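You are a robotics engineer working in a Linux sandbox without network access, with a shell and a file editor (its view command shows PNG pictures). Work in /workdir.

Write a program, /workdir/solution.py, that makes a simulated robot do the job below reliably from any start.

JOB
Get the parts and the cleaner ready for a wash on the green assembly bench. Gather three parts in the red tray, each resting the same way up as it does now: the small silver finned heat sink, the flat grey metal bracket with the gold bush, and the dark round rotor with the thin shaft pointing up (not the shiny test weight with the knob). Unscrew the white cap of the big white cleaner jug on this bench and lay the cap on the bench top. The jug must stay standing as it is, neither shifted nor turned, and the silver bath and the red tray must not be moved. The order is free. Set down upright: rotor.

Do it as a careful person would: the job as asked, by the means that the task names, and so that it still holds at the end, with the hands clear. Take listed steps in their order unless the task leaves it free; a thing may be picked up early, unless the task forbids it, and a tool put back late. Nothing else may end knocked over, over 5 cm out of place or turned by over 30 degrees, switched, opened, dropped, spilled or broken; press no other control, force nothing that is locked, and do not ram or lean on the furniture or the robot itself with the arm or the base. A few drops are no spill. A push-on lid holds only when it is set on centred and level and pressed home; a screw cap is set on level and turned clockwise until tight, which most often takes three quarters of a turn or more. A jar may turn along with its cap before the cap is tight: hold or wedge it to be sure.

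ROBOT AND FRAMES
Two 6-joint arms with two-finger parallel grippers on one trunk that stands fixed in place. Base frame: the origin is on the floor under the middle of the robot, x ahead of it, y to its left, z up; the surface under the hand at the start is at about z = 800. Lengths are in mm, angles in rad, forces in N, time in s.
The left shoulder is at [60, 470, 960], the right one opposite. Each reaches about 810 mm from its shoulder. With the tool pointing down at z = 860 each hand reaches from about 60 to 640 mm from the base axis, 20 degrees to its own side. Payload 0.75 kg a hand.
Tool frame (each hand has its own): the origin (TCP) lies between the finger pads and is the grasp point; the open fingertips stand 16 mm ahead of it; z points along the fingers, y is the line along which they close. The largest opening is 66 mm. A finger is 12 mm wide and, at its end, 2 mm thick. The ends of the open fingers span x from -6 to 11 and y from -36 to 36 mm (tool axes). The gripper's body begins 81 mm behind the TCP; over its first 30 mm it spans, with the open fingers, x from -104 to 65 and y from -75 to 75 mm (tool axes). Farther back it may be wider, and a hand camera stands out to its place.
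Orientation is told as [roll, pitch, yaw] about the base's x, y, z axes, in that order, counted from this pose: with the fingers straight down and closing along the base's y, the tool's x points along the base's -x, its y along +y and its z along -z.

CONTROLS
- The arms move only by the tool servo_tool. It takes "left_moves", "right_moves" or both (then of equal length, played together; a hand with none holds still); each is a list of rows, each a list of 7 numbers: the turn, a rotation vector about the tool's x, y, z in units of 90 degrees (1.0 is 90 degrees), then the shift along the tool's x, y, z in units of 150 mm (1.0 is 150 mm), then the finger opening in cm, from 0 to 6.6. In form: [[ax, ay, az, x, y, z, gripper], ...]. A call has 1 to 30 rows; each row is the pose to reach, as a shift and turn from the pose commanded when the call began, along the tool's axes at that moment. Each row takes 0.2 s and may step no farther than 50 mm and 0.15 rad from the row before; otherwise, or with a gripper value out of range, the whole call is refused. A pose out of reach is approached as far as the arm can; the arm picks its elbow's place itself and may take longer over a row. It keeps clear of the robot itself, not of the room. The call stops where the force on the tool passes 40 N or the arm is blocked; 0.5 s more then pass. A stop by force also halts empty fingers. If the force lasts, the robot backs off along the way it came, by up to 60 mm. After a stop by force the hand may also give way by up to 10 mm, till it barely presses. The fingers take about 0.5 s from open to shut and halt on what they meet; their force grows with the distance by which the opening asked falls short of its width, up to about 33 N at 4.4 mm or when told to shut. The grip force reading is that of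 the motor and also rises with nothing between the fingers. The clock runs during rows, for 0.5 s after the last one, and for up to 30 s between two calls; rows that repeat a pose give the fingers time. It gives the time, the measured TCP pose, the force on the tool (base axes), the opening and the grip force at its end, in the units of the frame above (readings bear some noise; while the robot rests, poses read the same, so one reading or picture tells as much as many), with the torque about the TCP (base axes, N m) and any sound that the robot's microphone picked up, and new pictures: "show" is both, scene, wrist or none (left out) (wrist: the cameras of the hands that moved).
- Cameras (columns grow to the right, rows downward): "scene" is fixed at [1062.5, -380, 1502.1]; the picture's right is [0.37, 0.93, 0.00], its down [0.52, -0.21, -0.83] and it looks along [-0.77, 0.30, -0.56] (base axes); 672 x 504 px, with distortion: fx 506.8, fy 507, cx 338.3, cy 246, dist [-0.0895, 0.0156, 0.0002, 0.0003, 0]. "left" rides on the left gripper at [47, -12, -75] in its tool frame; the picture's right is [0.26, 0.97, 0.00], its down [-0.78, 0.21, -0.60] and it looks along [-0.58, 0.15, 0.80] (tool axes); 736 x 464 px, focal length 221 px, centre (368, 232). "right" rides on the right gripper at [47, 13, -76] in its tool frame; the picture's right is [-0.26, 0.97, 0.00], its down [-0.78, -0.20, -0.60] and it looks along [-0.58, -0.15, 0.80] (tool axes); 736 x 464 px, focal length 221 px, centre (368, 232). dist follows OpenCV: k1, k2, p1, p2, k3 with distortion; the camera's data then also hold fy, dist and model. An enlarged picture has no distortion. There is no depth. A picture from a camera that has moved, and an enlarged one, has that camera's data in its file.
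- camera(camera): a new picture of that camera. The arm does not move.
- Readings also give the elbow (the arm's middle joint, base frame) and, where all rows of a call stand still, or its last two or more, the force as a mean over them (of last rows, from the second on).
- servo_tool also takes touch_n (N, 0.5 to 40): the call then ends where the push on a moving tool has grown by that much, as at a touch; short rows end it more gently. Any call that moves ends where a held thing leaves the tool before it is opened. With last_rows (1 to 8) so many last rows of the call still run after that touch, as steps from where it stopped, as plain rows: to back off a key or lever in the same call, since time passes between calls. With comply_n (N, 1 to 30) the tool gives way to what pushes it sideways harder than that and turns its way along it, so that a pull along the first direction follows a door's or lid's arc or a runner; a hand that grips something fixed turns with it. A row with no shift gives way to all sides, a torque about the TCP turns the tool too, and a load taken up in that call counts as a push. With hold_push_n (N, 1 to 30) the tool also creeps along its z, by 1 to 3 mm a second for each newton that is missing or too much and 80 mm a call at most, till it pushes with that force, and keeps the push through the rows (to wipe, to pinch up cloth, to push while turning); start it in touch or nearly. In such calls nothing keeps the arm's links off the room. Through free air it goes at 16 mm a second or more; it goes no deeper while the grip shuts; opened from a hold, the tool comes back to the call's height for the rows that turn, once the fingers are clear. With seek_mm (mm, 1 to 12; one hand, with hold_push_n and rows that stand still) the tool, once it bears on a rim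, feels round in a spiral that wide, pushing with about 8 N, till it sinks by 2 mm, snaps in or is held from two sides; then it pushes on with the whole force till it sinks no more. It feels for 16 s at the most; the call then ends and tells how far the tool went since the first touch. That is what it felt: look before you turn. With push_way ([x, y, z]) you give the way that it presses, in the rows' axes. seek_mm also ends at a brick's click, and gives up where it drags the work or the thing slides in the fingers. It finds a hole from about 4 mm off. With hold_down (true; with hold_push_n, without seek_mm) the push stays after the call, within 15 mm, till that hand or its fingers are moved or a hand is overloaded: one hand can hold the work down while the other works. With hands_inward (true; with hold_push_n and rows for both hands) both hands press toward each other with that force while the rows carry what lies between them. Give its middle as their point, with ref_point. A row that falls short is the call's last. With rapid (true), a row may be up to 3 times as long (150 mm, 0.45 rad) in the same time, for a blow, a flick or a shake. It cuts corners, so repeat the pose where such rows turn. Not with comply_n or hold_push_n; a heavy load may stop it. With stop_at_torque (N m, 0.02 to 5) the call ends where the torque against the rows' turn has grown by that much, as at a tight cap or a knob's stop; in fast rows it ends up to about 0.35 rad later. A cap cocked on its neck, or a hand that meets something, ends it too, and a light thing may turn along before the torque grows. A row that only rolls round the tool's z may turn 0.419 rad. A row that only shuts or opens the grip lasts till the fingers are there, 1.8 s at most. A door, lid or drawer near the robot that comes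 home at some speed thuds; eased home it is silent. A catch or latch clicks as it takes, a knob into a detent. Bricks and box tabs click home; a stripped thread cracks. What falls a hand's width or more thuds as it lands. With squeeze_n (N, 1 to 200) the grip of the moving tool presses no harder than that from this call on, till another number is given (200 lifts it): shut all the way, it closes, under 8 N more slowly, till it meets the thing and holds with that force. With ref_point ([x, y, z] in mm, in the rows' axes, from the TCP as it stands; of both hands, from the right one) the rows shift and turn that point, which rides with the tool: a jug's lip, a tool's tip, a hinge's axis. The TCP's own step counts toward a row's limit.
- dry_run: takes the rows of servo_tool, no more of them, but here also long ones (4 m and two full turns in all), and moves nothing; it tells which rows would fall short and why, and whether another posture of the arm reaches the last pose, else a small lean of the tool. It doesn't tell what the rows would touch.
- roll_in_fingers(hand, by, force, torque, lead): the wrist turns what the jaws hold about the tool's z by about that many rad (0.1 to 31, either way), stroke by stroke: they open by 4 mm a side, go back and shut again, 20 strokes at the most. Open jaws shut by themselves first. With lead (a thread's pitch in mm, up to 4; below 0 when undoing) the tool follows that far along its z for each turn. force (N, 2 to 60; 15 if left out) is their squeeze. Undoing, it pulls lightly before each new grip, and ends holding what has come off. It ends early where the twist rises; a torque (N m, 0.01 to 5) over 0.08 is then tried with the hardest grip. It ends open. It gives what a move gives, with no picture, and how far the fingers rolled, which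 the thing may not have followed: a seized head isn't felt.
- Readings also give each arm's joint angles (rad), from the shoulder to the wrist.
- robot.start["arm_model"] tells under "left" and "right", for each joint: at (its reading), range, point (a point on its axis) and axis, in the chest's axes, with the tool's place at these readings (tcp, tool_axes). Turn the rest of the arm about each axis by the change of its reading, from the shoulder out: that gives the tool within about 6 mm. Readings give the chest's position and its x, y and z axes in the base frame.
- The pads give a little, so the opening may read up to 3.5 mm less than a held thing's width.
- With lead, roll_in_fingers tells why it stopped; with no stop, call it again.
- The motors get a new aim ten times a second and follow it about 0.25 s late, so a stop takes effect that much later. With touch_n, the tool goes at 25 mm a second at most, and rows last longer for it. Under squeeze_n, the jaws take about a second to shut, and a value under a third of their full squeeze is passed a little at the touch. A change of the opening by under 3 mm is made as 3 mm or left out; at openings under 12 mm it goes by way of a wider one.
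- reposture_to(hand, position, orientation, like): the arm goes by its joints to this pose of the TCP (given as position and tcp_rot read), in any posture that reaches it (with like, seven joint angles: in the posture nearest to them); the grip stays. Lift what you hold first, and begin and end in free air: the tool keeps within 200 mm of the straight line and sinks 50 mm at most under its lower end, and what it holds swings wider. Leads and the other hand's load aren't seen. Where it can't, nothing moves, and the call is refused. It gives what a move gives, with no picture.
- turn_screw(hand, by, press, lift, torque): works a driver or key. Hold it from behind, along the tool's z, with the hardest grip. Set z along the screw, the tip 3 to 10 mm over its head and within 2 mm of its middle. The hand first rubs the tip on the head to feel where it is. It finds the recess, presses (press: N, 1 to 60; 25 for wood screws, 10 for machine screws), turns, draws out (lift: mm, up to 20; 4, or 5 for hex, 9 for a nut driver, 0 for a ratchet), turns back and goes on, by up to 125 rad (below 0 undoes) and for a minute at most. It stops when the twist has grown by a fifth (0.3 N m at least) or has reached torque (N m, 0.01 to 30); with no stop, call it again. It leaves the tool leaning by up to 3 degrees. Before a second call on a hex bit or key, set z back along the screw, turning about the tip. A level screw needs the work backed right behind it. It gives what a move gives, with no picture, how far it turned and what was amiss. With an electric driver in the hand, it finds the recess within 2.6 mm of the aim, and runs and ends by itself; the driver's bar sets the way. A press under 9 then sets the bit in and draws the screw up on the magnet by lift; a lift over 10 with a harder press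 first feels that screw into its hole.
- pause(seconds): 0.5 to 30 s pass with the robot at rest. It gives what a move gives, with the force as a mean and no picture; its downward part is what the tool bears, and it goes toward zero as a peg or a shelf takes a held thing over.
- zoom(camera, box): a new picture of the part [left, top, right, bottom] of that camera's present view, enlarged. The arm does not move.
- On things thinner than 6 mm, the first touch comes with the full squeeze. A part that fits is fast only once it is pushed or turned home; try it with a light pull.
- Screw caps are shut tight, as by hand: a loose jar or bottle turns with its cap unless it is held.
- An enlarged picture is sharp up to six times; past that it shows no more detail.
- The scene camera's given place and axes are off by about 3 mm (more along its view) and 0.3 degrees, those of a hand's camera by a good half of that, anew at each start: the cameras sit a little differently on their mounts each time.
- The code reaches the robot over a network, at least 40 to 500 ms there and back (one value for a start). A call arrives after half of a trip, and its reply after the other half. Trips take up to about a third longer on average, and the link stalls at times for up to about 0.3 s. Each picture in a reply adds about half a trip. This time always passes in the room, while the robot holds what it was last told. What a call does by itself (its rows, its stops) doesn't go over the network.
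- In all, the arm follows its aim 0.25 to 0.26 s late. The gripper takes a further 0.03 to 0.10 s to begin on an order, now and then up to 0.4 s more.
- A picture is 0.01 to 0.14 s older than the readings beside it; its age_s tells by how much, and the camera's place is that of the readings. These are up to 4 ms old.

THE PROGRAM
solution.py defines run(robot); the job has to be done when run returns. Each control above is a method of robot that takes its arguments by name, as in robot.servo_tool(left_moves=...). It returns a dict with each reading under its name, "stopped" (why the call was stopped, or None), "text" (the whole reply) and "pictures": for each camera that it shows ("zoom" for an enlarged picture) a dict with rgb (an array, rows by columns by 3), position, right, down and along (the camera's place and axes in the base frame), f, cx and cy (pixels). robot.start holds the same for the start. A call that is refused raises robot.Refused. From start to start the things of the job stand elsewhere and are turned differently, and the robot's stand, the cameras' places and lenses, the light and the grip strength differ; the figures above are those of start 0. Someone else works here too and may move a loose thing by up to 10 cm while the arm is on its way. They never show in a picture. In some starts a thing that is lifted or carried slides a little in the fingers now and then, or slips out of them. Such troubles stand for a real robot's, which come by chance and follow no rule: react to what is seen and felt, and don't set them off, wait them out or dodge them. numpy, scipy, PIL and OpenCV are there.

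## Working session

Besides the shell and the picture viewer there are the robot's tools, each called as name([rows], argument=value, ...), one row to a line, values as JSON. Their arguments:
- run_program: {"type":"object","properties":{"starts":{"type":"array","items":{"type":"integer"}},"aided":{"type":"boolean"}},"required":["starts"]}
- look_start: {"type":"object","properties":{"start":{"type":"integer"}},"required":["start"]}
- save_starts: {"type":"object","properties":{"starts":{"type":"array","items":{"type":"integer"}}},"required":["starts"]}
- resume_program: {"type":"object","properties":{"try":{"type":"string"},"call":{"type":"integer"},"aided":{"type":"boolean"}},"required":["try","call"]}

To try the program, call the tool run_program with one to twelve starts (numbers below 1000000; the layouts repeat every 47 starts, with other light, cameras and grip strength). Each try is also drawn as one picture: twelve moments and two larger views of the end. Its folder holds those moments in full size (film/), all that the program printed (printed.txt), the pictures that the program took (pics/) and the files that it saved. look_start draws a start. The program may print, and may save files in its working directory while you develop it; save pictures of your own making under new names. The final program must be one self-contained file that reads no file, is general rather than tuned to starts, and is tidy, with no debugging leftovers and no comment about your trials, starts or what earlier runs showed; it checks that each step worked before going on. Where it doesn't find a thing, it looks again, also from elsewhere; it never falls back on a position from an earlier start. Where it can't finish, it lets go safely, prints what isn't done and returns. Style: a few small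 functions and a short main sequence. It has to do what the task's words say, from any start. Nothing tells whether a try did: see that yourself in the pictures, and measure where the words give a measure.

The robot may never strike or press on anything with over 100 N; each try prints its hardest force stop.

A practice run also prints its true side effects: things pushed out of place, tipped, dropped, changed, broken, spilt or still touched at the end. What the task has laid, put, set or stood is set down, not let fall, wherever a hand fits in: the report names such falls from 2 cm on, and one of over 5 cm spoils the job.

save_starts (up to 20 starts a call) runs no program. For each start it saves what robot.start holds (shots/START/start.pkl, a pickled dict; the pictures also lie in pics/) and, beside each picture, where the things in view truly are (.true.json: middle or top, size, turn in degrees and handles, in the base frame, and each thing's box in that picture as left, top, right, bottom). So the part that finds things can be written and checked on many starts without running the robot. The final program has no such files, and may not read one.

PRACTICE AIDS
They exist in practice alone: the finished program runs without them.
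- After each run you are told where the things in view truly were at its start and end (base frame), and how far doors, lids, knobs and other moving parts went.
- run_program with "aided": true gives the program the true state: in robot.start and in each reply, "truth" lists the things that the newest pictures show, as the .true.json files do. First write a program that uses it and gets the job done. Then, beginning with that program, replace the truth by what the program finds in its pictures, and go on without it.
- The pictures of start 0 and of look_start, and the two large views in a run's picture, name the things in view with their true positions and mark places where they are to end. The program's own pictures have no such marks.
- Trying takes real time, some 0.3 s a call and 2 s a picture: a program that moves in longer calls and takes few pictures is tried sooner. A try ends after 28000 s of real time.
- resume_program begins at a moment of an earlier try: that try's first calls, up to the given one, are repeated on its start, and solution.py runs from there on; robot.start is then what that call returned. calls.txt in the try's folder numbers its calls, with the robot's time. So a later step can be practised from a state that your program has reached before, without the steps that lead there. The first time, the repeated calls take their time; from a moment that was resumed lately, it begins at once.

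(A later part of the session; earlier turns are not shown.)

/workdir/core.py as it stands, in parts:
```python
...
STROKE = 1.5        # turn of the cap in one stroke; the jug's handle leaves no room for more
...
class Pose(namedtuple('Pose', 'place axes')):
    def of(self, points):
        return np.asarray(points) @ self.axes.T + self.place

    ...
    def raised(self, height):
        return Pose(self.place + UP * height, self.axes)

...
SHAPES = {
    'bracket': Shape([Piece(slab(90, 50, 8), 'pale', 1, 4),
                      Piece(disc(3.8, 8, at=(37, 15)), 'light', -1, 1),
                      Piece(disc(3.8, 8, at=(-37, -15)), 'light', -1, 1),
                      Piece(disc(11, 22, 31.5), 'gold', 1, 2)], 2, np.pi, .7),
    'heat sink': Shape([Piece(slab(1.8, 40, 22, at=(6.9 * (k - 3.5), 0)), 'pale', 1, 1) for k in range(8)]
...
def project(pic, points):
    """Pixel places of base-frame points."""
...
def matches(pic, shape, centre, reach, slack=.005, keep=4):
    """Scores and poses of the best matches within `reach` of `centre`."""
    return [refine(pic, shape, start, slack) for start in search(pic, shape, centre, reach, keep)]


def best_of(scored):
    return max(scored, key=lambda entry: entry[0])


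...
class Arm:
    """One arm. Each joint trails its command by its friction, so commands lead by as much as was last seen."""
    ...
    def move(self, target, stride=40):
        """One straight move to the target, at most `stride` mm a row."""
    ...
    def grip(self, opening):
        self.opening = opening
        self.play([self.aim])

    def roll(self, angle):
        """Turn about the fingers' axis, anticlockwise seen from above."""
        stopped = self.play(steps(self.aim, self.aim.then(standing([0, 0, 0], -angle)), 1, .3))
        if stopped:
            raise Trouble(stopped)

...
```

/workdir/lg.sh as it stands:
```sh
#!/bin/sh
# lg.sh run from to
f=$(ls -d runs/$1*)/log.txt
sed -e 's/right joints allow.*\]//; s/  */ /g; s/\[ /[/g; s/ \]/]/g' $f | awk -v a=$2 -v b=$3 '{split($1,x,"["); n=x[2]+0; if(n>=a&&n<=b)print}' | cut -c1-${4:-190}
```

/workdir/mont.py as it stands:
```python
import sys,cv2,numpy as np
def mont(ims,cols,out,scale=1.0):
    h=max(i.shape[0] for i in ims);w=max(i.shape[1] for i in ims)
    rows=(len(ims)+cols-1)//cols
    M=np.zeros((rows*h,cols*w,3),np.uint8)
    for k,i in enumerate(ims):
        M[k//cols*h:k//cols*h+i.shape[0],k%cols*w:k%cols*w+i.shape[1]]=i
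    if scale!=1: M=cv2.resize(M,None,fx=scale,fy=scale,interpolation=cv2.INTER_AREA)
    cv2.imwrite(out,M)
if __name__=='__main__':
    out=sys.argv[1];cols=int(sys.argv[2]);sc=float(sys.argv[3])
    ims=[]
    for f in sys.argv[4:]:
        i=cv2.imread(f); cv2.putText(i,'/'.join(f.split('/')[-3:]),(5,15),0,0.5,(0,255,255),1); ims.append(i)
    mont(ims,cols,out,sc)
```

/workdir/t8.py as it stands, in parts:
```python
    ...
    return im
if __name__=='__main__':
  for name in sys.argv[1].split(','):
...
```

```bash
cd /workdir; ./lg.sh 015_start3 0 100 170 | grep -v "move\|grip"; ./lg.sh 015_start0 0 400 170 | grep -v "move\|grip\|roll"; ./lg.sh 015_start7 0 400 170 | grep -v "move\|grip\|roll" | head -40
```

```text
[1 0s] FIND bath [0.67] [402.3 263.7 800.] -0 true [404.0, 261.0, 1108.0] 0.0 tilt 0
[2 0s] FIND bracket [0.83] [557.3 -239.4 800.] 158 true [559.0, -241.0, 811.0] -22.0 tilt 0
[3 0s] FIND heat sink [0.89] [398.9 -346.4 800.] 24 true [401.0, -349.0, 811.0] -156.0 tilt 0
[4 0s] FIND rotor [0.91] [613.3 -113.9 800.] -0 true [615.0, -116.0, 825.0] 161.0 tilt 0
[5 0s] FIND tray [0.95] [476.9 30.5 800.] -1 true [478.0, 27.0, 811.0] 180.0 tilt 0
[8 10s] INSPECT 1 tray [0.95] [478.6 28. 796.8] -1 guess [476.9 30.5 800.] -1 true [478.0, 27.0, 811.0] 180.0 tilt 0 skew [-2. -0. 2.2]
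[8 10s] GRIP bracket angle 180 lean 0.33
[11 15s] INSPECT 2 bracket [0.92] [561.5 -241.6 797.9] 158 guess [557.3 -239.4 800.] 158 true [559.0, -241.0, 811.0] -22.0 tilt 0 skew [-1.4 0. 2.2]
[15 22s] TEXT / stopped in row 3 (right hand): the held thing left the tool; the commanded pose is now the measured one
[21 31s] FIND bracket [0.82] [557.6 -239.7 800.] 158 true [558.0, -239.0, 811.0] -22.0 tilt 0
[21 31s] GRIP bracket angle 180 lean 0.33
[24 37s] INSPECT 3 bracket [0.92] [559.9 -238.8 797.8] 157 guess [557.6 -239.7 800.] 158 true [558.0, -239.0, 811.0] -22.0 tilt 0 skew [-1.2 -0.1 2.2]
[29 45s] TEXT / stopped in row 3 (right hand): the held thing left the tool; the commanded pose is now the measured one
[35 54s] FIND bracket [0.83] [555.2 -241.3 800.] 156 true [555.0, -240.0, 811.0] -24.0 tilt 0
[35 54s] GRIP heat sink angle 0 lean 0.22
[38 59s] INSPECT 4 heat sink [0.89] [401.5 -348.3 796.6] 23 guess [398.9 -346.4 800.] 24 true [401.0, -349.0, 811.0] -156.0 tilt 0 skew [-1.2 0.7 2.2]
[45 70s] INSPECT 5 tray [0.85] [480.6 26. 798.8] -1 guess [478.6 28. 796.8] -1 true [478.0, 27.0, 811.0] 180.0 tilt 0 skew [-2.3 -0.2 2.5]
[53 80s] INSPECT 6 heat sink [0.91] [429.1 5.6 800.8] 61 guess [430.4 6.4 802.8] 60 true [428.0, 6.0, 815.0] -119.0 tilt 0 skew [-1.8 0.3 2.6]
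[53 80s] GRIP rotor angle 60 lean 0.55
[57 87s] INSPECT 7 rotor [0.87] [613. -121.5 802.] -0 guess [613.3 -113.9 800.] -0 true [615.0, -116.0, 825.0] 161.0 tilt 0 skew [-3.5 2.8 2.6]
[65 98s] INSPECT 8 tray [0.29, 0.26, 0.51, 0.29, 0.31] the hand does not see the tray standing where it was expected guess [480.6 26. 798.8] -1 true [478.0, 27.0, 811.0] 
[70 108s] FIND rotor [0.89] [476.8 32.4 800.] 0 true [479.0, 29.0, 829.0] 135.0 tilt 0
[70 108s] GRIP rotor angle 30 lean 0.55
[75 117s] INSPECT 9 rotor [0.79, 0.79, 0.79, 0.79, 0.79] [476.4 25.7 802.4] 0 guess [476.8 32.4 800.] 0 true [479.0, 29.0, 829.0] 135.0 tilt 0 skew [-0.3 3.5 2.7]
[81 126s] INSPECT 10 tray [0.22, 0.18, 0.22, 0.17, 0.14] the hand does not see the tray standing where it was expected guess [480.6 26. 798.8] -1 true [478.0, 27.0, 811.0
 File "solution.py", line 709, in run
 job.gather(name)
 ~~~~~~~~~~^^^^^^
 File "solution.py", line 651, in gather
 File "solution.py", line 627, in take
 part = self.things[name] = self.measure(arm, name, guess)
 ~~~~~~~~~~~~^^^^^^^^^^^^^^^^^^
 File "solution.py", line 599, in measure
 return arm.inspect(name, guess)
 ~~~~~~~~~~~^^^^^^^^^^^^^
 File "solution.py", line 747, in new
 try: r = old(*a, **k)
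 ~~~^^^^^^^^^
 File "solution.py", line 456, in inspect
 raise Trouble(f'the hand does not see the {name} standing where it was expected')
<run_path>.Trouble: the hand does not see the rotor standing where it was expected

During handling of the above exception, another exception occurred:

Traceback (most recent call last):
 File "solution.py", line 774, in run
 try: _run(_Spy(robot))
 ~~~~^^^^^^^^^^^^^
 File "solution.py", line 716, in run
 job.find(job.right, name)
 ~~~~~~~~^^^^^^^^^^^^^^^^^
 File "solution.py", line 747, in new
 try: r = old(*a, **k)
 ~~~^^^^^^^^^
 File "solution.py", line 593, in find
 raise Trouble(f'the {name} was not found')
<run_path>.Trouble: the rotor was not found

[1 0s] FIND bath [0.66] [302.4 167. 800.] -0 true [304.0, 167.0, 1108.0] 0.0 tilt 0
[2 0s] FIND bracket [0.9] [425.3 -355. 800.] 130 true [423.0, -355.0, 811.0] 130.0 tilt 0
[3 0s] FIND heat sink [0.89] [322.1 -457.4 800.] 149 true [319.0, -457.0, 811.0] -32.0 tilt 0
[4 0s] FIND rotor [0.92] [512.8 -222. 800.] -0 true [512.0, -222.0, 825.0] 176.0 tilt 0
[5 0s] FIND tray [0.95] [348.8 -96.1 800.] 3 true [350.0, -96.0, 811.0] -177.0 tilt 0
[8 8s] INSPECT 1 tray [0.95] [347.3 -89.2 800.8] 3 guess [348.8 -96.1 800.] 3 true [350.0, -96.0, 811.0] -177.0 tilt 0 skew [-0.1 1.9 3.2]
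[8 8s] GRIP bracket angle 180 lean 0.0
[11 15s] INSPECT 2 bracket [0.93] [423.5 -351. 799.7] 130 guess [425.3 -355. 800.] 130 true [423.0, -355.0, 811.0] 130.0 tilt 0 skew [1.9 1.1 3.2]
[17 25s] INSPECT 3 tray [0.54, 0.53, 0.54, 0.56, 0.55] the hand does not see the tray standing where it was expected guess [347.3 -89.2 800.8] 3 true [350.0, -96.0, 811.0
[22 33s] FIND bracket [0.78] [375.4 -88.4 800.] 45 true [380.0, -97.0, 815.0] -135.0 tilt 0
[22 33s] GRIP bracket angle 0 lean 0.0
[25 39s] INSPECT 4 bracket [0.93] [374.8 -89.6 803.9] 45 guess [375.4 -88.4 800.] 45 true [380.0, -97.0, 815.0] -135.0 tilt 0 skew [2.4 2.4 3.2]
[32 48s] INSPECT 5 tray [0.58, 0.56, 0.57, 0.58, 0.56] the hand does not see the tray standing where it was expected guess [347.3 -89.2 800.8] 3 true [350.0, -96.0, 811.0
[37 56s] FIND bracket [0.78] [365.5 -81.4 800.] 44 true [370.0, -90.0, 815.0] -136.0 tilt 0
[37 56s] GRIP heat sink angle 180 lean 0.0
[39 60s] INSPECT 6 heat sink [0.89] [319.7 -455.4 798.7] 149 guess [322.1 -457.4 800.] 149 true [319.0, -457.0, 811.0] -32.0 tilt 0 skew [1.8 1.6 3.2]
[45 69s] INSPECT 7 tray [0.85] [345.9 -88.5 798.6] 3 guess [347.3 -89.2 800.8] 3 true [350.0, -96.0, 811.0] -177.0 tilt 0 skew [1.6 2.2 2.8]
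[56 82s] INSPECT 8 heat sink [0.89] [276.3 -83.2 802.4] 180 guess [275.5 -82.2 802.6] 180 true [280.0, -92.0, 815.0] 0.0 tilt 0 skew [1.9 1.7 2.9]
[56 82s] GRIP rotor angle 0 lean 0.0
[60 88s] INSPECT 9 rotor [0.86] [509. -215.7 803.2] -0 guess [512.8 -222. 800.] -0 true [512.0, -222.0, 825.0] 176.0 tilt 0 skew [2.4 2.5 2.8]
[67 100s] INSPECT 10 tray [0.83] [347.5 -90.1 799.2] 3 guess [345.9 -88.5 798.6] 3 true [350.0, -96.0, 811.0] -177.0 tilt 0 skew [1.2 2.5 2.9]
[76 114s] INSPECT 11 rotor [0.86] [428.5 -103.9 806.7] -15 guess [428.4 -105.9 803.2] -15 true [433.0, -112.0, 829.0] 161.0 tilt 0 skew [3.3 2.1 2.9]
[76 114s] GRIP bracket angle -29 lean 0.0
[80 120s] INSPECT 12 bracket [0.92] [364.4 -81.1 804.4] 44 guess [365.5 -81.4 800.] 44 true [369.0, -90.0, 815.0] -136.0 tilt 0 skew [2.8 2.1 2.9]
[87 129s] INSPECT 13 tray [0.51, 0.46, 0.56, 0.56, 0.52] the hand does not see the tray standing where it was expected guess [347.5 -90.1 799.2] 3 true [350.0, -96.0, 811
[92 137s] FIND bracket [0.78] [358.1 -88.3 800.] 61 true [362.0, -97.0, 815.0] -119.0 tilt 0
[92 137s] GRIP bracket angle -29 lean 0.0
[95 143s] INSPECT 14 bracket [0.92] [357. -88.9 804.1] 61 guess [358.1 -88.3 800.] 61 true [362.0, -97.0, 815.0] -119.0 tilt 0 skew [2.5 2.5 2.9]
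[103 153s] INSPECT 15 tray [0.56, 0.46, 0.54, 0.5, 0.55] the hand does not see the tray standing where it was expected guess [347.5 -90.1 799.2] 3 true [350.0, -96.0, 811
[108 160s] FIND bracket [0.77] [355.3 -87.3 800.] 61 true [360.0, -96.0, 815.0] -119.0 tilt 0
[108 160s] GRIP bracket angle -29 lean 0.0
[111 166s] INSPECT 16 bracket [0.92] [354.1 -88. 804.4] 60 guess [355.3 -87.3 800.] 61 true [360.0, -96.0, 815.0] -119.0 tilt 0 skew [2.4 2.6 2.9]
[118 175s] INSPECT 17 tray [0.54, 0.46, 0.5, 0.51, 0.54] the hand does not see the tray standing where it was expected guess [347.5 -90.1 799.2] 3 true [350.0, -96.0, 811
[123 182s] FIND bracket [0.77] [356.8 -86.5 800.] 61 true [361.0, -95.0, 815.0] -119.0 tilt 0
[123 182s] GRIP bracket angle -29 lean 0.0
[126 188s] INSPECT 18 bracket [0.92] [355.7 -87.3 804.] 60 guess [356.8 -86.5 800.] 61 true [361.0, -95.0, 815.0] -119.0 tilt 0 skew [2.4 2.6 2.9]
[133 197s] INSPECT 19 tray [0.55, 0.5, 0.55, 0.52, 0.52] the hand does not see the tray standing where it was expected guess [347.5 -90.1 799.2] 3 true [350.0, -96.0, 811
[138 205s] FIND bracket [0.79] [355.4 -86.1 800.] 62 true [360.0, -94.0, 815.0] -119.0 tilt 0
[142 210s] INSPECT 20 jug [0.76] [302.1 173.3 802.3] -0 guess [302.4 167. 800.] -0 true [304.0, 167.0, 1108.0] 0.0 tilt 0 skew [1.8 -0.1 -0.8]
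[146 214s] INSPECT 21 cap [0.76, 0.76, 0.76, 0.76, 0.76] [303.8 171.4 1098.2] -43 guess [302.1 173.3 1099.3] -43 true [304.0, 167.0, 1108.0] 0.0 tilt 0 skew [2.2 0.9 -0.8
[190 272s] INSPECT 22 cap [0.92] [300. 405.7 802.6] -15 guess [302.1 403.3 800.] -15 true [304.0, 405.0, 811.0] 176.0 tilt 0 skew [1. 2.9 -0.9]
[193 277s] END
[1 0s] FIND bath [0.68] [455.1 292.5 800.] -0 true [454.0, 294.0, 1108.0] 0.0 tilt 0
[2 0s] FIND bracket [0.95] [559.3 -311.6 800.] 65 true [557.0, -311.0, 811.0] -115.0 tilt 0
[3 0s] FIND heat sink [0.9] [524. -165.2 800.] 103 true [523.0, -164.0, 811.0] -77.0 tilt 0
[20 18s] FIND rotor [0.71, 0.52, 0.46, 0.73, 0.55, 0.39, 0.55, 0.52, 0.5] [732.6 -336.4 800.] 0 true [731.0, -336.0, 825.0] -173.0 tilt 0
[21 18s] FIND tray [0.95] [457.8 60.2 800.] 81 true [455.0, 62.0, 811.0] 81.0 tilt 0
[24 22s] INSPECT 1 tray [0.94] [451.7 63.1 799.5] 81 guess [457.8 60.2 800.] 81 true [455.0, 62.0, 811.0] 81.0 tilt 0 skew [1.7 1.6 2.4]
[24 22s] GRIP bracket angle 0 lean 0.33
[27 26s] INSPECT 2 bracket [0.92] [553.1 -312.4 798.6] 66 guess [559.3 -311.6 800.] 65 true [557.0, -311.0, 811.0] -115.0 tilt 0 skew [3.3 0.4 2.4]
[33 35s] INSPECT 3 tray [0.72, 0.7, 0.71, 0.73, 0.71] [444.8 67. 799.9] 81 guess [451.7 63.1 799.5] 81 true [455.0, 62.0, 811.0] 81.0 tilt 0 skew [4.8 3. 2.2]
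[41 44s] INSPECT 4 bracket [0.92] [440.7 28.9 807.2] 45 guess [438.6 27.5 803.9] 45 true [448.0, 23.0, 815.0] -135.0 tilt 0 skew [3.4 1.8 2.3]
[41 44s] GRIP heat sink angle 0 lean 0.66
[45 50s] INSPECT 5 heat sink [0.61, 0.86] [516.9 -165. 789.3] 104 guess [524. -165.2 800.] 103 true [523.0, -164.0, 811.0] -77.0 tilt 0 skew [2.9 -0.8 2.3]
[51 59s] INSPECT 6 tray [0.48, 0.45, 0.42, 0.37, 0.46] the hand does not see the tray standing where it was expected guess [444.8 67. 799.9] 81 true [455.0, 62.0, 811.0] 
[56 67s] FIND heat sink [0.9] [452.2 103.9 800.] 143 true [460.0, 102.0, 815.0] -38.0 tilt 0
[56 67s] GRIP heat sink angle -90 lean 0.66
[59 74s] INSPECT 7 heat sink [0.63, 0.55, 0.83] [452.5 114.4 806.5] 144 guess [452.2 103.9 800.] 143 true [460.0, 102.0, 815.0] -38.0 tilt 0 skew [1.7 -0.1 2.3]
[70 88s] INSPECT 8 tray [0.38, 0.44, 0.45, 0.41, 0.43] the hand does not see the tray standing where it was expected guess [444.8 67. 799.9] 81 true [455.0, 62.0, 811.0] 
[75 96s] FIND heat sink [0.9] [433.8 112.9 800.] 164 true [442.0, 111.0, 815.0] -16.0 tilt 0
[75 96s] GRIP rotor angle 30 lean 0.66
[78 102s] INSPECT 9 rotor [0.66, 0.58, 0.66, 0.66, 0.65] the hand does not see the rotor standing where it was expected guess [732.6 -336.4 800.] 0 true [731.0, -336.0, 8
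[99 125s] FIND rotor [0.7, 0.43, 0.55, 0.75, 0.45, 0.42, 0.6, 0.52, 0.51] [357.1 7.6 800.] 0 true [731.0, -336.0, 825.0] -173.0 tilt 0
[99 125s] GRIP rotor angle 60 lean 0.44
[102 130s] INSPECT 10 rotor [0.34, 0.31, 0.34, 0.35, 0.35] the hand does not see the rotor standing where it was expected guess [357.1 7.6 800.] 0 true [731.0, -336.0, 82
[123 152s] FIND rotor [0.71, 0.49, 0.55, 0.73, 0.41, 0.45, 0.52, 0.52, 0.53] [726.5 -333.4 800.] 0 true [731.0, -336.0, 825.0] -173.0 tilt 0
[123 152s] GRIP heat sink angle -90 lean 0.66
[126 157s] INSPECT 11 heat sink [0.83] [433.7 120.5 801.7] 165 guess [433.8 112.9 800.] 164 true [442.0, 111.0, 815.0] -16.0 tilt 0 skew [2.3 -0.8 2.3]
[133 165s] INSPECT 12 tray [0.3, 0.46, 0.47, 0.44, 0.29] the hand does not see the tray standing where it was expected guess [444.8 67. 799.9] 81 true [455.0, 62.0, 811.0
[138 173s] FIND heat sink [0.9] [423.6 119.6 800.] 173 true [431.0, 119.0, 815.0] -8.0 tilt 0
[138 173s] GRIP heat sink angle -90 lean 0.66
[141 180s] INSPECT 13 heat sink [0.83] [424.1 127.1 800.4] 173 guess [423.6 119.6 800.] 173 true [431.0, 119.0, 815.0] -8.0 tilt 0 skew [2.9 -1.1 2.3]
[148 189s] INSPECT 14 tray [0.41, 0.45, 0.48, 0.42, 0.33] the hand does not see the tray standing where it was expected guess [444.8 67. 799.9] 81 true [455.0, 62.0, 811.
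[153 197s] FIND heat sink [0.86] [423.7 107.2 800.] 26 true [432.0, 104.0, 815.0] 25.0 tilt 0
[153 197s] GRIP rotor angle 30 lean 0.66
[156 203s] INSPECT 15 rotor [0.66, 0.52, 0.66, 0.67, 0.66] the hand does not see the rotor standing where it was expected guess [726.5 -333.4 800.] 0 true [731.0, -336.0,
[177 224s] FIND rotor [0.71, 0.42, 0.48, 0.74, 0.48, 0.39, 0.56, 0.52, 0.49] the rotor was not found true [731.0, -336.0, 825.0] -173.0 tilt 0
[177 224s] Traceback (most recent call last):
 File "solution.py", line 709, in run
 job.gather(name)
 ~~~~~~~~~~^^^^^^
 File "solution.py", line 651, in gather
```

```bash
cd /workdir; cat > ov.py <<'E'
"""python ov.py out.png cols size run:N run:N ... : overlay of hand fits"""
import sys,glob,pickle,cv2,numpy as np
import core as C
def load(spec):
    r,n=spec.split(':'); return pickle.load(open(glob.glob(f'runs/{r}*/ins{int(n):02d}.pkl')[0],'rb'))
def draw(pic,shape,pose,img=None,col=(0,255,255),k=1):
    img=img if img is not None else pic['rgb'].copy()
    for p in shape.pieces:
        h=cv2.convexHull((C.project(pic,pose.of(p.corners))*16*k-8).astype(np.int32)); cv2.polylines(img,[h],True,col,1,cv2.LINE_AA,4)
    return img
def sheet(imgs,cols,size,out):
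    t=[]
    for im in imgs:
        s=size/max(im.shape[:2]); im=cv2.resize(im,None,fx=s,fy=s,interpolation=cv2.INTER_AREA); t.append(im)
    H=max(i.shape[0] for i in t); t=[cv2.copyMakeBorder(i,0,H-i.shape[0]+2,0,size-i.shape[1]+2,0) for i in t]
    while len(t)%cols: t.append(np.zeros_like(t[0]))
    cv2.imwrite(out,np.vstack([np.hstack(t[i:i+cols]) for i in range(0,len(t),cols)])[:,:,::-1])
if __name__=='__main__':
    imgs=[]
    for spec in sys.argv[4:]:
        d=load(spec); pic=d['pic']; img=pic['rgb'].copy()
        cs,_=cv2.findContours(pic['hidden'].astype(np.uint8),cv2.RETR_LIST,cv2.CHAIN_APPROX_SIMPLE); cv2.drawContours(img,cs,-1,(255,0,255),1)
        sh=C.SHAPES[d['name']]
        sc,pose=C.best_of(C.matches(pic,sh,C.Pose(*d['guess']).place,40,.07,2))
        draw(pic,sh,pose,img); cv2.putText(img,f"{spec} {sc:.2f}",(5,25),0,.8,(255,255,0),2); imgs.append(img)
    sheet(imgs,int(sys.argv[2]),int(sys.argv[3]),sys.argv[1])
E
python ov.py v/a.png 3 520 015_start3:5 015_start3:8 015_start0:3 015_start7:3 015_start7:6 015_start7:9 015_start3:7 015_start0:9 015_start0:11
```

```text
(no output)
```

View /workdir/v/a.png

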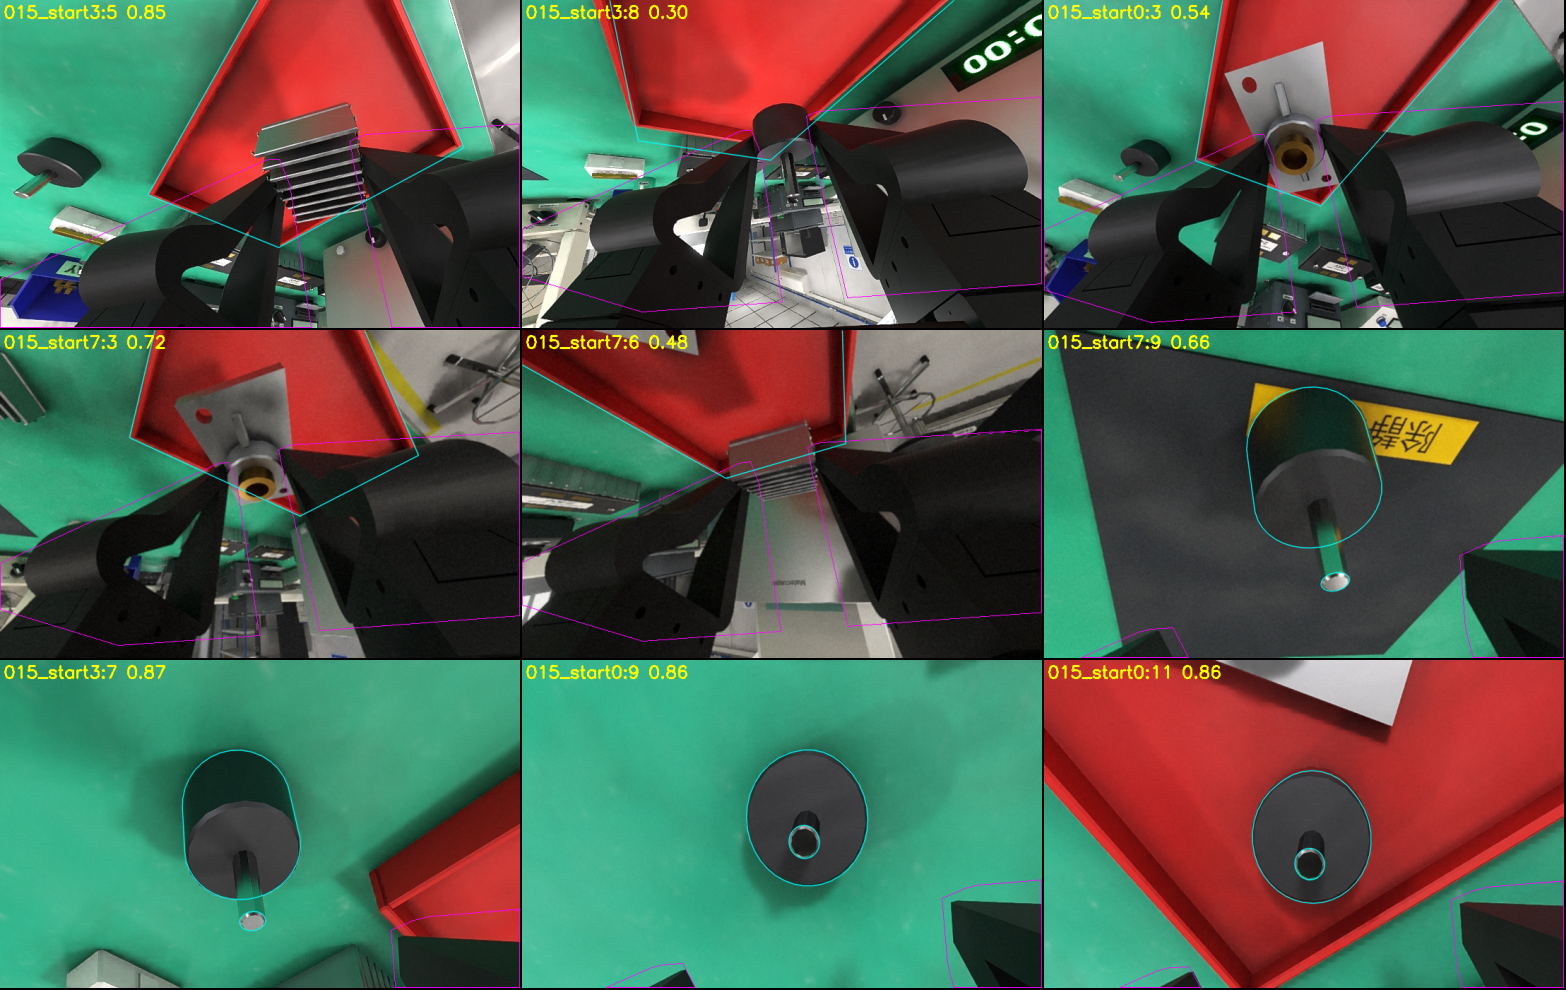

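```bash
cd /workdir; python - <<'E'
import json,glob,collections
c=collections.Counter()
for s in range(34):
    names=set()
    for f in glob.glob(f'shots/{s}/pics/*.true.json'):
        d=json.load(open(f)); d=d if isinstance(d,list) else d.get('things',d)
        for t in d: names.add(t['name'])
    c.update(names)
print(c)
d=json.load(open('shots/7/pics/000_scene.true.json')); print(json.dumps(d)[:2500])
E
cat dev.py; cat t8.py; ls v | head -50
```

```text
Counter({'cleaner jug': 34, 'heat sink': 34, 'ultrasonic bath': 34, 'magnet rotor': 34, 'bracket': 34, 'cleaner jug cap': 34, 'tray': 34, 'assembly bench top': 33, 'bracket bush': 19, 'ultrasonic bath timer knob': 5, 'cover': 3, 'circuit board': 3, 'loaded housing': 3, 'ultrasonic bath power button': 1})
{"time_s": 0.0, "things": [{"name": "heat sink", "centre": [523.0, -164.0, 811.0], "size": [50.0, 40.0, 22.0], "yaw": -77.0, "tilt": 0, "foot_top_z": [800.0, 822.0], "box": [285, 298, 316, 326]}, {"name": "tray", "centre": [455.0, 62.0, 811.0], "size": [240.0, 160.0, 22.0], "yaw": 81.0, "tilt": 0, "foot_top_z": [800.0, 822.0], "box": [342, 242, 457, 306]}, {"name": "bracket", "centre": [557.0, -311.0, 811.0], "size": [90.0, 50.0, 22.0], "yaw": -115.0, "tilt": 0, "foot_top_z": [800.0, 822.0], "box": [205, 323, 256, 356]}, {"name": "magnet rotor", "centre": [731.0, -336.0, 825.0], "size": [37.0, 37.0, 50.0], "yaw": -173.0, "tilt": 0, "foot_top_z": [800.0, 850.0], "box": [211, 408, 234, 433]}, {"name": "cleaner jug", "centre": [499.0, 294.0, 997.0], "size": [170.0, 110.0, 273.0], "yaw": 0.0, "tilt": 0, "foot_top_z": [860.0, 1133.0], "box": [483, 159, 574, 262]}, {"name": "assembly bench top", "top": [754.0, 400.0, 800.0], "size": [1760.0, 709.0], "yaw": -90.0}, {"name": "cleaner jug cap", "centre": [454.0, 294.0, 1108.0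], "size": [45.0, 44.0, 22.0], "yaw": 0.0, "tilt": 0, "foot_top_z": [1097.0, 1119.0], "box": [515, 142, 542, 166]}, {"name": "ultrasonic bath", "centre": [495.0, 298.0, 890.0], "size": [270.0, 176.0, 180.0], "yaw": 0.0, "tilt": 0, "foot_top_z": [800.0, 980.0], "box": [446, 175, 593, 326]}, {"name": "bracket bush", "centre": [557.0, -311.0, 823.0], "moves": "slides", "axis": [0.0, 0.0, -1.0], "now": 0.0, "shut_open": [0.0, 8.0], "box": [223, 328, 235, 339]}]}
import numpy as np, json, cv2, re, glob, os, pickle
from scipy.spatial.transform import Rotation as Rot
from mont import mont
def loadpic(f):
    f=f.replace('.png','').replace('.json','')
    d=json.load(open(f+'.json'))
    d={k:(np.array(v) if isinstance(v,list) else v) for k,v in d.items()}
    d['rgb']=cv2.imread(f+'.png')[:,:,::-1].copy()
    return d
def truth(s):
    t={}
    for c in ['scene','left','right']:
        t.update({x['name']:x for x in json.load(open(f'shots/{s}/pics/000_{c}.true.json'))['things']})
    return t
def proj(p,X):
    d=np.asarray(X,float)-p['position']; z=d@p['along']
    x=np.stack([d@p['right']/z,d@p['down']/z],-1)
    if 'dist' in p:
        r2=(x*x).sum(-1,keepdims=True); x=x*(1+p['dist'][0]*r2+p['dist'][1]*r2*r2)
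    return x*[p['f'],p.get('fy',p['f'])]+[p['cx'],p['cy']]
def back(p,uv,z):
    x=(np.asarray(uv,float)-[p['cx'],p['cy']])/p['f']
    d=p['along']+x[...,:1]*p['right']+x[...,1:]*p['down']
    return p['position']+d*((z-p['position'][2])/d[...,2:])
from dev import *; from see import *
import sys,time
TN={'heat sink':'heat sink','bracket':'bracket','rotor':'magnet rotor','tray':'tray','bath':'cleaner jug cap'}
def draw(pic,shape,pose,im=None,col=(255,0,255)):
    if im is None: im=pic['rgb'][:,:,::-1].copy()
    for p in shape.pieces:
        P,N=outline(p.corners,project(pic,pose.of(p.corners)),3)
        for u in project(pic,pose.of(P)):
            if abs(u).max()<5000: cv2.circle(im,(int(u[0]),int(u[1])),0,col,-1)
    return im
if __name__=='__main__':
  for name in sys.argv[1].split(','):
    out=[];t0=time.time()
    for s in range(34):
        p=loadpic(f'shots/{s}/pics/000_scene'); t=truth(s)[TN[name]]
        c,r={'tray':((450,0,800),300),'bath':((400,280,800),260)}.get(name,((530,-300,800),330))
        C=[refine(p,SHAPES[name],q,.005) for q in search(p,SHAPES[name],np.array(c,float),r,5)]
        d=[np.linalg.norm(q.place[:2]-t['centre'][:2]) for q,_ in C]
        good=[(sc,dd,k,q) for k,((q,sc),dd) in enumerate(zip(C,d)) if dd<15]; bad=[sc for (q,sc),dd in zip(C,d) if dd>=15]
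        g=max(good,key=lambda x:x[0]) if good else None
        per=np.degrees(SHAPES[name].period) or 1
        out.append(f"{s}:"+(f"{g[0]:.2f}/{max(bad+[0]):.2f} d{g[1]:.0f} y{(np.degrees(g[3].yaw)-t['yaw']+per/2)%per-per/2:.0f} k{g[2]}" if g else f"MISS/{max(bad):.2f}"))
    print(name,round((time.time()-t0)/34,2),'s',' | '.join(out))
a.png
b.png
```

View /workdir/shots/7/pics/000_scene.png

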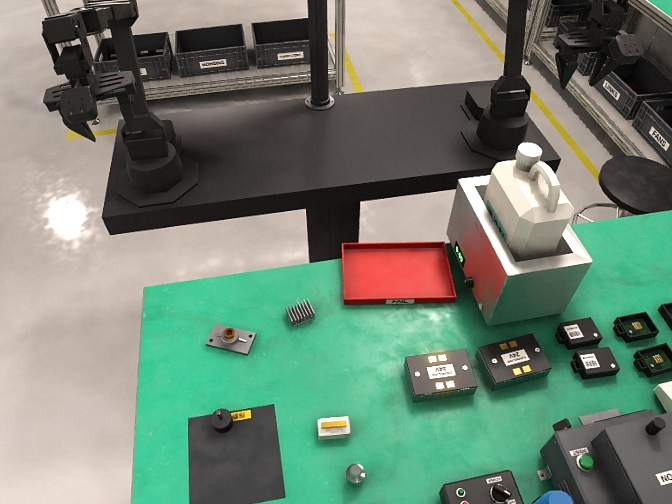

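```bash
cd /workdir; ./lg.sh 015_start3 9 16 190; echo; ./lg.sh 015_start3 24 29 190; echo; ./lg.sh 015_start7 27 32 190; echo;  ./lg.sh 015_start0 11 16 190; grep -n "grasp_force\|grip" runs/015_start3/calls.txt | head; sed -n 12,16p runs/015_start3/calls.txt | cut -c1-300
```

```text
[9 14s] move r [553.6 -237.9 940.] err [-1.9 -3.2 -0.1] [-0.3 0.4 0.1] F [-13. -6. -0.] g 66.0 q [0.5 0.6 1.2 -0.2 1.2 1.] 
[10 15s] move r [553.6 -237.9 897.9] err [0.5 -2. -0.9] [0.2 -0.1 -0.4] F [3. 1. 5.] g 66.0 q [0.5 0.6 1.3 -0.3 1.1 1.1] 
[11 15s] INSPECT 2 bracket [0.92] [561.5 -241.6 797.9] 158 guess [557.3 -239.4 800.] 158 true [559.0, -241.0, 811.0] -22.0 tilt 0 skew [-1.4 0. 2.2]
[12 17s] move r [552.3 -237.8 851.5] err [0. -0.3 1.5] [-0.1 -0.1 0.1] F [3. 2. 6.] g 66.0 q [0.5 0.7 1.3 -0.3 1. 1.1] 
[13 19s] move r [561.3 -241.5 826.1] err [-1.2 -1.1 -1.1] [-0.1 0.1 -0.3] F [-17. -9. 4.] g 66.0 q [0.5 0.7 1.3 -0.3 0.9 1.1] 
[14 21s] grip 0 -> 49.2 [561.8 -242.5 824.3] F [-15. -7. 2.]
[15 22s] TEXT / stopped in row 3 (right hand): the held thing left the tool; the commanded pose is now the measured one
[15 22s] move r [561.8 -242.5 894.3] err [-2.3 0.3 -39.1] [0.1 0.8 -0.3] F [-1. -0. -1.] g 19.6 q [0.5 0.7 1.3 -0.3 1. 1.1] stopped in row 3 (right hand): the held thing left the tool; the c
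[16 24s] grip 66 -> 66.0 [560. -242.3 855.1] F [12. 6. 1.]

[24 37s] INSPECT 3 bracket [0.92] [559.9 -238.8 797.8] 157 guess [557.6 -239.7 800.] 158 true [558.0, -239.0, 811.0] -22.0 tilt 0 skew [-1.2 -0.1 2.2]
[25 39s] move r [550.8 -234.9 851.4] err [-0.1 1.5 0.8] [0.1 0.1 0.3] F [4. 2. 6.] g 66.0 q [0.5 0.7 1.3 -0.3 1. 1.1] 
[26 41s] move r [559.7 -238.7 826.] err [1.3 3.1 2.8] [0. -0.4 0.2] F [-17. -10. 3.] g 66.0 q [0.5 0.7 1.3 -0.3 1. 1.1] 
[27 42s] move r [559.7 -238.7 826.] err [1. -0.1 -1.2] [-0.2 -0.3 -0.2] F [4. 3. 5.] g 66.0 q [0.5 0.7 1.3 -0.3 0.9 1.1] 
[28 43s] grip 0 -> 49.2 [560.7 -239.3 824.4] F [0. 1. 5.]
[29 45s] TEXT / stopped in row 3 (right hand): the held thing left the tool; the commanded pose is now the measured one
[29 45s] move r [560.7 -239.3 894.4] err [-2.6 -2.7 -52.4] [-0.9 1.2 -0.6] F [2. 1. 0.] g 34.2 q [0.5 0.7 1.3 -0.3 1. 1.1] stopped in row 3 (right hand): the held thing left the tool; the co

[27 26s] INSPECT 2 bracket [0.92] [553.1 -312.4 798.6] 66 guess [559.3 -311.6 800.] 65 true [557.0, -311.0, 811.0] -115.0 tilt 0 skew [3.3 0.4 2.4]
[28 28s] move r [549.1 -321.5 852.2] err [0.7 -1.2 -0.2] [-0.1 -0.2 -0.3] F [5. 0. 6.] g 66.0 q [0.2 0.5 1.5 0.3 0.9 -1.] 
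[29 29s] move r [553. -312.6 826.8] err [0.3 -1.3 0.4] [-0.2 0. -0.1] F [-15. -4. 3.] g 66.0 q [0.2 0.6 1.5 0.3 0.8 -1.] 
[30 31s] grip 0 -> 34.3 [554.5 -312.4 826.9] F [-10. -3. 4.]
[31 32s] move r [554.5 -312.4 896.9] err [-2.9 -0.6 -2.2] [-0.1 0.5 -0.1] F [-1. 0. -11.] g 34.3 q [0.2 0.5 1.5 0.2 1. -1.] 
[32 35s] move r [445.3 23.4 898.7] err [-0.4 -1.6 -5.1] [-0.7 0.2 0.2] F [-17. -24. -4.] g 34.3 q [0.9 0.8 0.8 -0.1 1.1 0.2] 

[11 15s] INSPECT 2 bracket [0.93] [423.5 -351. 799.7] 130 guess [425.3 -355. 800.] 130 true [423.0, -355.0, 811.0] 130.0 tilt 0 skew [1.9 1.1 3.2]
[12 16s] move r [425.1 -352.9 853.2] err [-0.4 0.5 0.4] [-0.1 -0.1 -0.2] F [2. -0. 5.] g 66.0 q [0.3 0.3 1.9 -0. 0.9 1.3] 
[13 18s] move r [425.1 -352.9 826.2] err [-1.1 0.5 0.5] [0.2 -0. 0.3] F [4. 2. 6.] g 66.0 q [0.3 0.3 2. -0. 0.8 1.3] 
[14 19s] grip 0 -> 34.1 [424.2 -352.7 826.5] F [-5. -1. 5.]
[15 21s] move r [424.2 -352.7 896.5] err [0.8 -1.4 -1.] [-0.2 0.1 -0.2] F [-0. -0. -10.] g 34.1 q [0.3 0.2 1.9 -0. 1. 1.3] 
[16 25s] move r [379. -85.9 898.3] err [-1.4 -4.1 -6.] [-1. 0.4 -0.4] F [-12. -16. -3.] g 34.1 q [0.9 0.6 1.3 -0. 1.3 0.2] 
12 17.3 s servo_tool
13 18.9 s servo_tool
14 20.7 s servo_tool
15 22.5 s servo_tool
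16 23.7 s servo_tool
```

```bash
cd /workdir; ./lg.sh 015_start0 138 193 200 | cut -c1-175 | awk 'NR<14 || (NR>38)'; cat > exp2.py <<'E'

np.set_printoptions(suppress=True, precision=1, linewidth=200)
def run(robot):
    a = Arm(robot, 'left'); log = open('log.txt','w')
    last={}
    old=a.read
    def rd(r): old(r); last['r']=r
    a.read=rd
    def tell(w):
        r=last['r']; z=robot.zoom(camera='left', box=[200,40,540,260]) if w.startswith(('lift','turn')) else None
        T={t['name']:t for t in z['truth']} if z else {}
        print(w, a.pose.place, 'F', r['left_force'], 'Tz', r['left_wrist_torque'][2], 'g', a.gap, [(T[n]['centre'],T[n]['yaw'],T[n]['tilt']) for n in ('cleaner jug cap','cleaner jug') if n in T], r['stopped'], file=log, flush=True)
    for stroke in range(8):
        if stroke:
            a.grip(58); a.roll(-STROKE)
        a.grip(0); a.roll(STROKE); tell(f'turn {stroke+1}')
        if stroke>=2:
            p=a.pose
            try: a.move(p.raised(10),4)
            except Trouble as e: print(e,file=log)
            tell('lift')
            if a.pose.place[2]-p.place[2]>7: break
            a.move(p,5); tell('back')
E
cat core.py exp2.py > solution.py
```

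```text
[138 205s] FIND bracket [0.79] [355.4 -86.1 800.] 62 true [360.0, -94.0, 815.0] -119.0 tilt 0
[139 206s] move r [300.9 -470.3 1158.1] err [-0.2 0.5 0.4] [0.2 -0.3 0.1] F [-8. 0. -12.] g 66.0 q [0. -0.4 1.6 -0. 1.9 0.1] 
[140 209s] move l [302.4 167. 1181.] err [-2.4 -0.6 -1.9] [0.2 -0.4 0.1] F [-11. 16. -17.] g 66.0 q [0.9 0.2 0.9 -0. 2. 0.9] 
[141 210s] move l [302.4 167. 1181.] err [-0.9 -1.4 0.3] [0.1 -0.3 -0.3] F [-13. 15. -16.] g 66.0 q [0.9 0.2 0.9 -0. 2.1 0.9] 
[142 210s] INSPECT 20 jug [0.76] [302.1 173.3 802.3] -0 guess [302.4 167. 800.] -0 true [304.0, 167.0, 1108.0] 0.0 tilt 0 skew [1.8 -0.1 -0.8]
[144 213s] move l [302.1 173.3 1148.3] err [0.2 -1. -1.5] [-0. -0.1 0.2] F [14. -16. 12.] g 66.0 q [0.9 0.1 1.1 0. 1.9 0.1] 
[145 214s] move l [302.1 173.3 1126.3] err [0.7 1. 0.3] [0.2 0.2 0.3] F [12. -16. 11.] g 66.0 q [0.9 0.1 1.2 0. 1.8 0.1] 
[146 214s] INSPECT 21 cap [0.76, 0.76, 0.76, 0.76, 0.76] [303.8 171.4 1098.2] -43 guess [302.1 173.3 1099.3] -43 true [304.0, 167.0, 1108.0] 0.0 tilt 0 skew [2.2 0.9 -0.8]
[147 216s] move l [303.8 171.4 1117.2] err [0. 0.5 -0.3] [0.1 -0.1 -0.1] F [13. -15. 10.] g 66.0 q [0.9 0.1 1.3 0. 1.8 0.1] 
[148 218s] grip 0 -> 43.7 [302.1 170.7 1117.] F [8. -12. 5.]
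[150 220s] roll 1.5 43.7 [301.9 171.1 1117.6] F [3. -7. 0.] Tz -0.04 true [304.0, 168.0, 1109.0] 86.0 tilt 0, 'centre': [349.0, 168.0, 997.0], 'size': [170.0, 11
[151 221s] grip 58 -> 57.7 [302.2 171.4 1116.5] F [12. -16. 10.]
[152 222s] roll -1.5 57.7 [302. 172.6 1117.1] F [1. -1. -2.] Tz -0.01 
[184 266s] move l [302.1 403.3 844.] err [0.4 0.1 -0.1] [0. -0.1 0.] F [2. -3. 8.] g 44.0 q [0.2 -0.1 2.4 0.1 0.7 -0.1] 
[185 268s] move l [302.1 403.3 818.] err [2.1 1.8 -0.8] [0. 0.1 0.1] F [4. -1. 7.] g 44.0 q [0.2 0. 2.5 0.1 0.6 -0.1] 
[186 269s] grip 58 -> 58.0 [303.7 405.3 817.] F [1. 0. 6.]
[187 270s] move l [302.1 403.3 874.] err [1.5 1.6 2.3] [0. -0.1 0.3] F [0. 2. -11.] g 58.0 q [0.2 -0.1 2.4 0. 0.9 -0.] 
[188 271s] grip 66 -> 66.0 [304. 404.3 876.8] F [-0. -1. -10.]
[189 272s] move l [321.4 398.1 889.] err [0.6 0.9 -0.2] [-0.2 -0.2 -0.1] F [-12. 4. -2.] g 66.0 q [0.2 -0.1 2.3 0.1 0.9 -0.] 
[190 272s] INSPECT 22 cap [0.92] [300. 405.7 802.6] -15 guess [302.1 403.3 800.] -15 true [304.0, 405.0, 811.0] 176.0 tilt 0 skew [1. 2.9 -0.9]
[191 274s] move l [322. 399. 940.] err [-1. -2.2 -2.5] [0.2 -0. 0.1] F [2. 1. -9.] g 66.0 q [0.2 -0.2 2.2 0. 1.1 -0.] 
[192 276s] move l [300.3 469.8 1158.] err [-0.6 1.1 -0.1] [-0.4 -0. 0.2] F [-10. -2. -13.] g 66.0 q [-0. -0.4 1.6 0. 1.9 0.] 
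[193 277s] move l [300.3 469.8 1158.] err [0.4 -1.2 0.1] [0. 0.2 -0.6] F [-9. 0. -12.] g 66.0 q [-0. -0.4 1.6 0. 1.9 0.] 
[193 277s] END
```

resume_program(try="015_start0", call=147, aided=true)

```text
start 0: the program crashed; ended at 216 s after 0 calls; force stops 0; side effects: none; picture: runs/016_start0/film.png
truly, at the start (base frame, mm): heat sink middle [319.0, -457.0, 811.0], turned -32.0 degrees; tray middle [350.0, -96.0, 811.0], turned -177.0 degrees; bracket middle [423.0, -355.0, 811.0], turned 130.0 degrees; magnet rotor middle [512.0, -222.0, 825.0], turned 176.0 degrees; cleaner jug middle [349.0, 167.0, 997.0], turned 0.0 degrees; assembly bench top top [604.0, 250.0, 800.0], turned -90.0 degrees; cleaner jug cap middle [304.0, 167.0, 1108.0], turned 0.0 degrees; bracket bush middle [423.0, -355.0, 823.0], slid to 0.0 (shut 0.0, open 8.0); ultrasonic bath middle [345.0, 171.0, 890.0], turned 0.0 degrees; loaded housing middle [545.0, 394.0, 811.0], turned -90.0 degrees; circuit board middle [545.0, 394.0, 810.0], turned -90.0 degrees; cover middle [549.0, 536.0, 805.0], turned -89.0 degrees
truly, at the end (base frame, mm): heat sink middle [280.0, -92.0, 815.0], turned 0.0 degrees; tray middle [350.0, -96.0, 811.0], turned -177.0 degrees; bracket middle [360.0, -94.0, 815.0], turned -119.0 degrees; magnet rotor middle [433.0, -112.0, 829.0], turned 161.0 degrees; cleaner jug middle [349.0, 167.0, 997.0], turned 0.0 degrees; assembly bench top top [604.0, 250.0, 800.0], turned -90.0 degrees; cleaner jug cap middle [304.0, 167.0, 1108.0], turned 0.0 degrees; ultrasonic bath middle [345.0, 171.0, 890.0], turned 0.0 degrees; ultrasonic bath timer knob middle [379.0, 74.0, 832.0], turned to 0.0 degrees (shut 0.0, open 270.0); ultrasonic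 bath power button middle [439.0, 80.0, 826.0], slid to -0.0 (shut 0.0, open 2.0); control unit screw middle [567.0, 145.0, 841.0], slid to 0.0 (shut 0.0, open 6.0); sensor middle [535.0, 264.0, 812.0], turned -90.0 degrees; control unit lid middle [570.0, 99.0, 832.0], turned to -0.0 degrees (shut 0.0, open 110.0); bracket bush middle [360.0, -94.0, 827.0], slid to 0.0 (shut 0.0, open 8.0); control unit screw middle [573.0, 53.0, 841.0], slid to 0.0 (shut 0.0, open 6.0); control unit middle [570.0, 99.0, 815.0], turned -86.0 degrees
truly, parts that move: bracket bush slides from 0 (shut) to 8 (open) mm: 0 at the start, 0 to 0 on the way, 0 at the end; ultrasonic bath timer knob turns from 0 (shut) to 270 (open) degrees: 0 at the start, 0 to 0 on the way, 0 at the end; control unit screw slides from 0 (shut) to 6 (open) mm: 6 at the start, 0 to 6 on the way, 0 at the end; ultrasonic bath power button slides from 0 (shut) to 2 (open) mm: -0 at the start, -0 to -0 on the way, -0 at the end; control unit lid turns from 0 (shut) to 110 (open) degrees: -0 at the start, -0 to -0 on the way, -0 at the end; connector pin row slides from 0 (shut) to 6 (open) mm: 0 at the start, 0 to 0 on the way, 0 at the end; ioniser power switch turns from 0 (shut) to 90 (open) degrees: 0 at the start, 0 to 0 on the way, 0 at the end; control unit lid turns from 0 (shut) to 110 (open) degrees: -0 at the start, -0 to -0 on the way, -0 at the end
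Traceback (most recent call last):
  File "solution.py", line 723, in run
    a = Arm(robot, 'left'); log = open('log.txt','w')
  File "solution.py", line 337, in __init__
    self.aim, self.home, self.camera = self.reading, self.reading, robot.start['pictures'][side]
                                                                   ~~~~~~~~~~~~~~~~~~~~~~~^^^^^^
KeyError: 'left'
```

```bash
cd /workdir; sed -i "s/    a = Arm(robot, 'left'); log/    robot.start['pictures']={'left':None}; a = Arm(robot, 'left'); log/" exp2.py; cat core.py exp2.py > solution.py
```

```text
(no output)
```

resume_program(try="015_start0", call=147, aided=true)

```text
start 0: the program ran to its end; ended at 272 s after 47 calls; force stops 3, the hardest at 40 N; side effects: jug/cap is still touched; picture: runs/017_start0/film.png
truly, at the start (base frame, mm): heat sink middle [319.0, -457.0, 811.0], turned -32.0 degrees; tray middle [350.0, -96.0, 811.0], turned -177.0 degrees; bracket middle [423.0, -355.0, 811.0], turned 130.0 degrees; magnet rotor middle [512.0, -222.0, 825.0], turned 176.0 degrees; cleaner jug middle [349.0, 167.0, 997.0], turned 0.0 degrees; assembly bench top top [604.0, 250.0, 800.0], turned -90.0 degrees; cleaner jug cap middle [304.0, 167.0, 1108.0], turned 0.0 degrees; bracket bush middle [423.0, -355.0, 823.0], slid to 0.0 (shut 0.0, open 8.0); ultrasonic bath middle [345.0, 171.0, 890.0], turned 0.0 degrees; loaded housing middle [545.0, 394.0, 811.0], turned -90.0 degrees; circuit board middle [545.0, 394.0, 810.0], turned -90.0 degrees; cover middle [549.0, 536.0, 805.0], turned -89.0 degrees
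truly, at the end (base frame, mm): heat sink middle [280.0, -92.0, 815.0], turned 0.0 degrees; tray middle [350.0, -96.0, 811.0], turned -177.0 degrees; bracket middle [360.0, -94.0, 815.0], turned -119.0 degrees; magnet rotor middle [433.0, -112.0, 829.0], turned 161.0 degrees; cleaner jug middle [347.0, 169.0, 997.0], turned -1.0 degrees; assembly bench top top [604.0, 250.0, 800.0], turned -90.0 degrees; cleaner jug cap middle [302.0, 170.0, 1132.0], turned -124.0 degrees; ultrasonic bath middle [345.0, 171.0, 890.0], turned 0.0 degrees; ultrasonic bath timer knob middle [379.0, 74.0, 832.0], turned to 0.0 degrees (shut 0.0, open 270.0); ultrasonic bath power button middle [439.0, 80.0, 826.0], slid to -0.0 (shut 0.0, open 2.0); control unit screw middle [567.0, 145.0, 841.0], slid to 0.0 (shut 0.0, open 6.0); sensor middle [535.0, 264.0, 812.0], turned -90.0 degrees; bracket bush middle [360.0, -94.0, 827.0], slid to 0.0 (shut 0.0, open 8.0); control unit lid middle [570.0, 99.0, 832.0], turned to -0.0 degrees (shut 0.0, open 110.0); control unit screw middle [573.0, 53.0, 841.0], slid to 0.0 (shut 0.0, open 6.0); control unit middle [570.0, 99.0, 815.0], turned -86.0 degrees
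truly, parts that move: bracket bush slides from 0 (shut) to 8 (open) mm: 0 at the start, 0 to 0 on the way, 0 at the end; ultrasonic bath timer knob turns from 0 (shut) to 270 (open) degrees: 0 at the start, 0 to 0 on the way, 0 at the end; ultrasonic bath power button slides from 0 (shut) to 2 (open) mm: -0 at the start, -0 to -0 on the way, -0 at the end; control unit screw slides from 0 (shut) to 6 (open) mm: 0 at the start, 0 to 0 on the way, 0 at the end; control unit lid turns from 0 (shut) to 110 (open) degrees: -0 at the start, -0 to -0 on the way, -0 at the end
```

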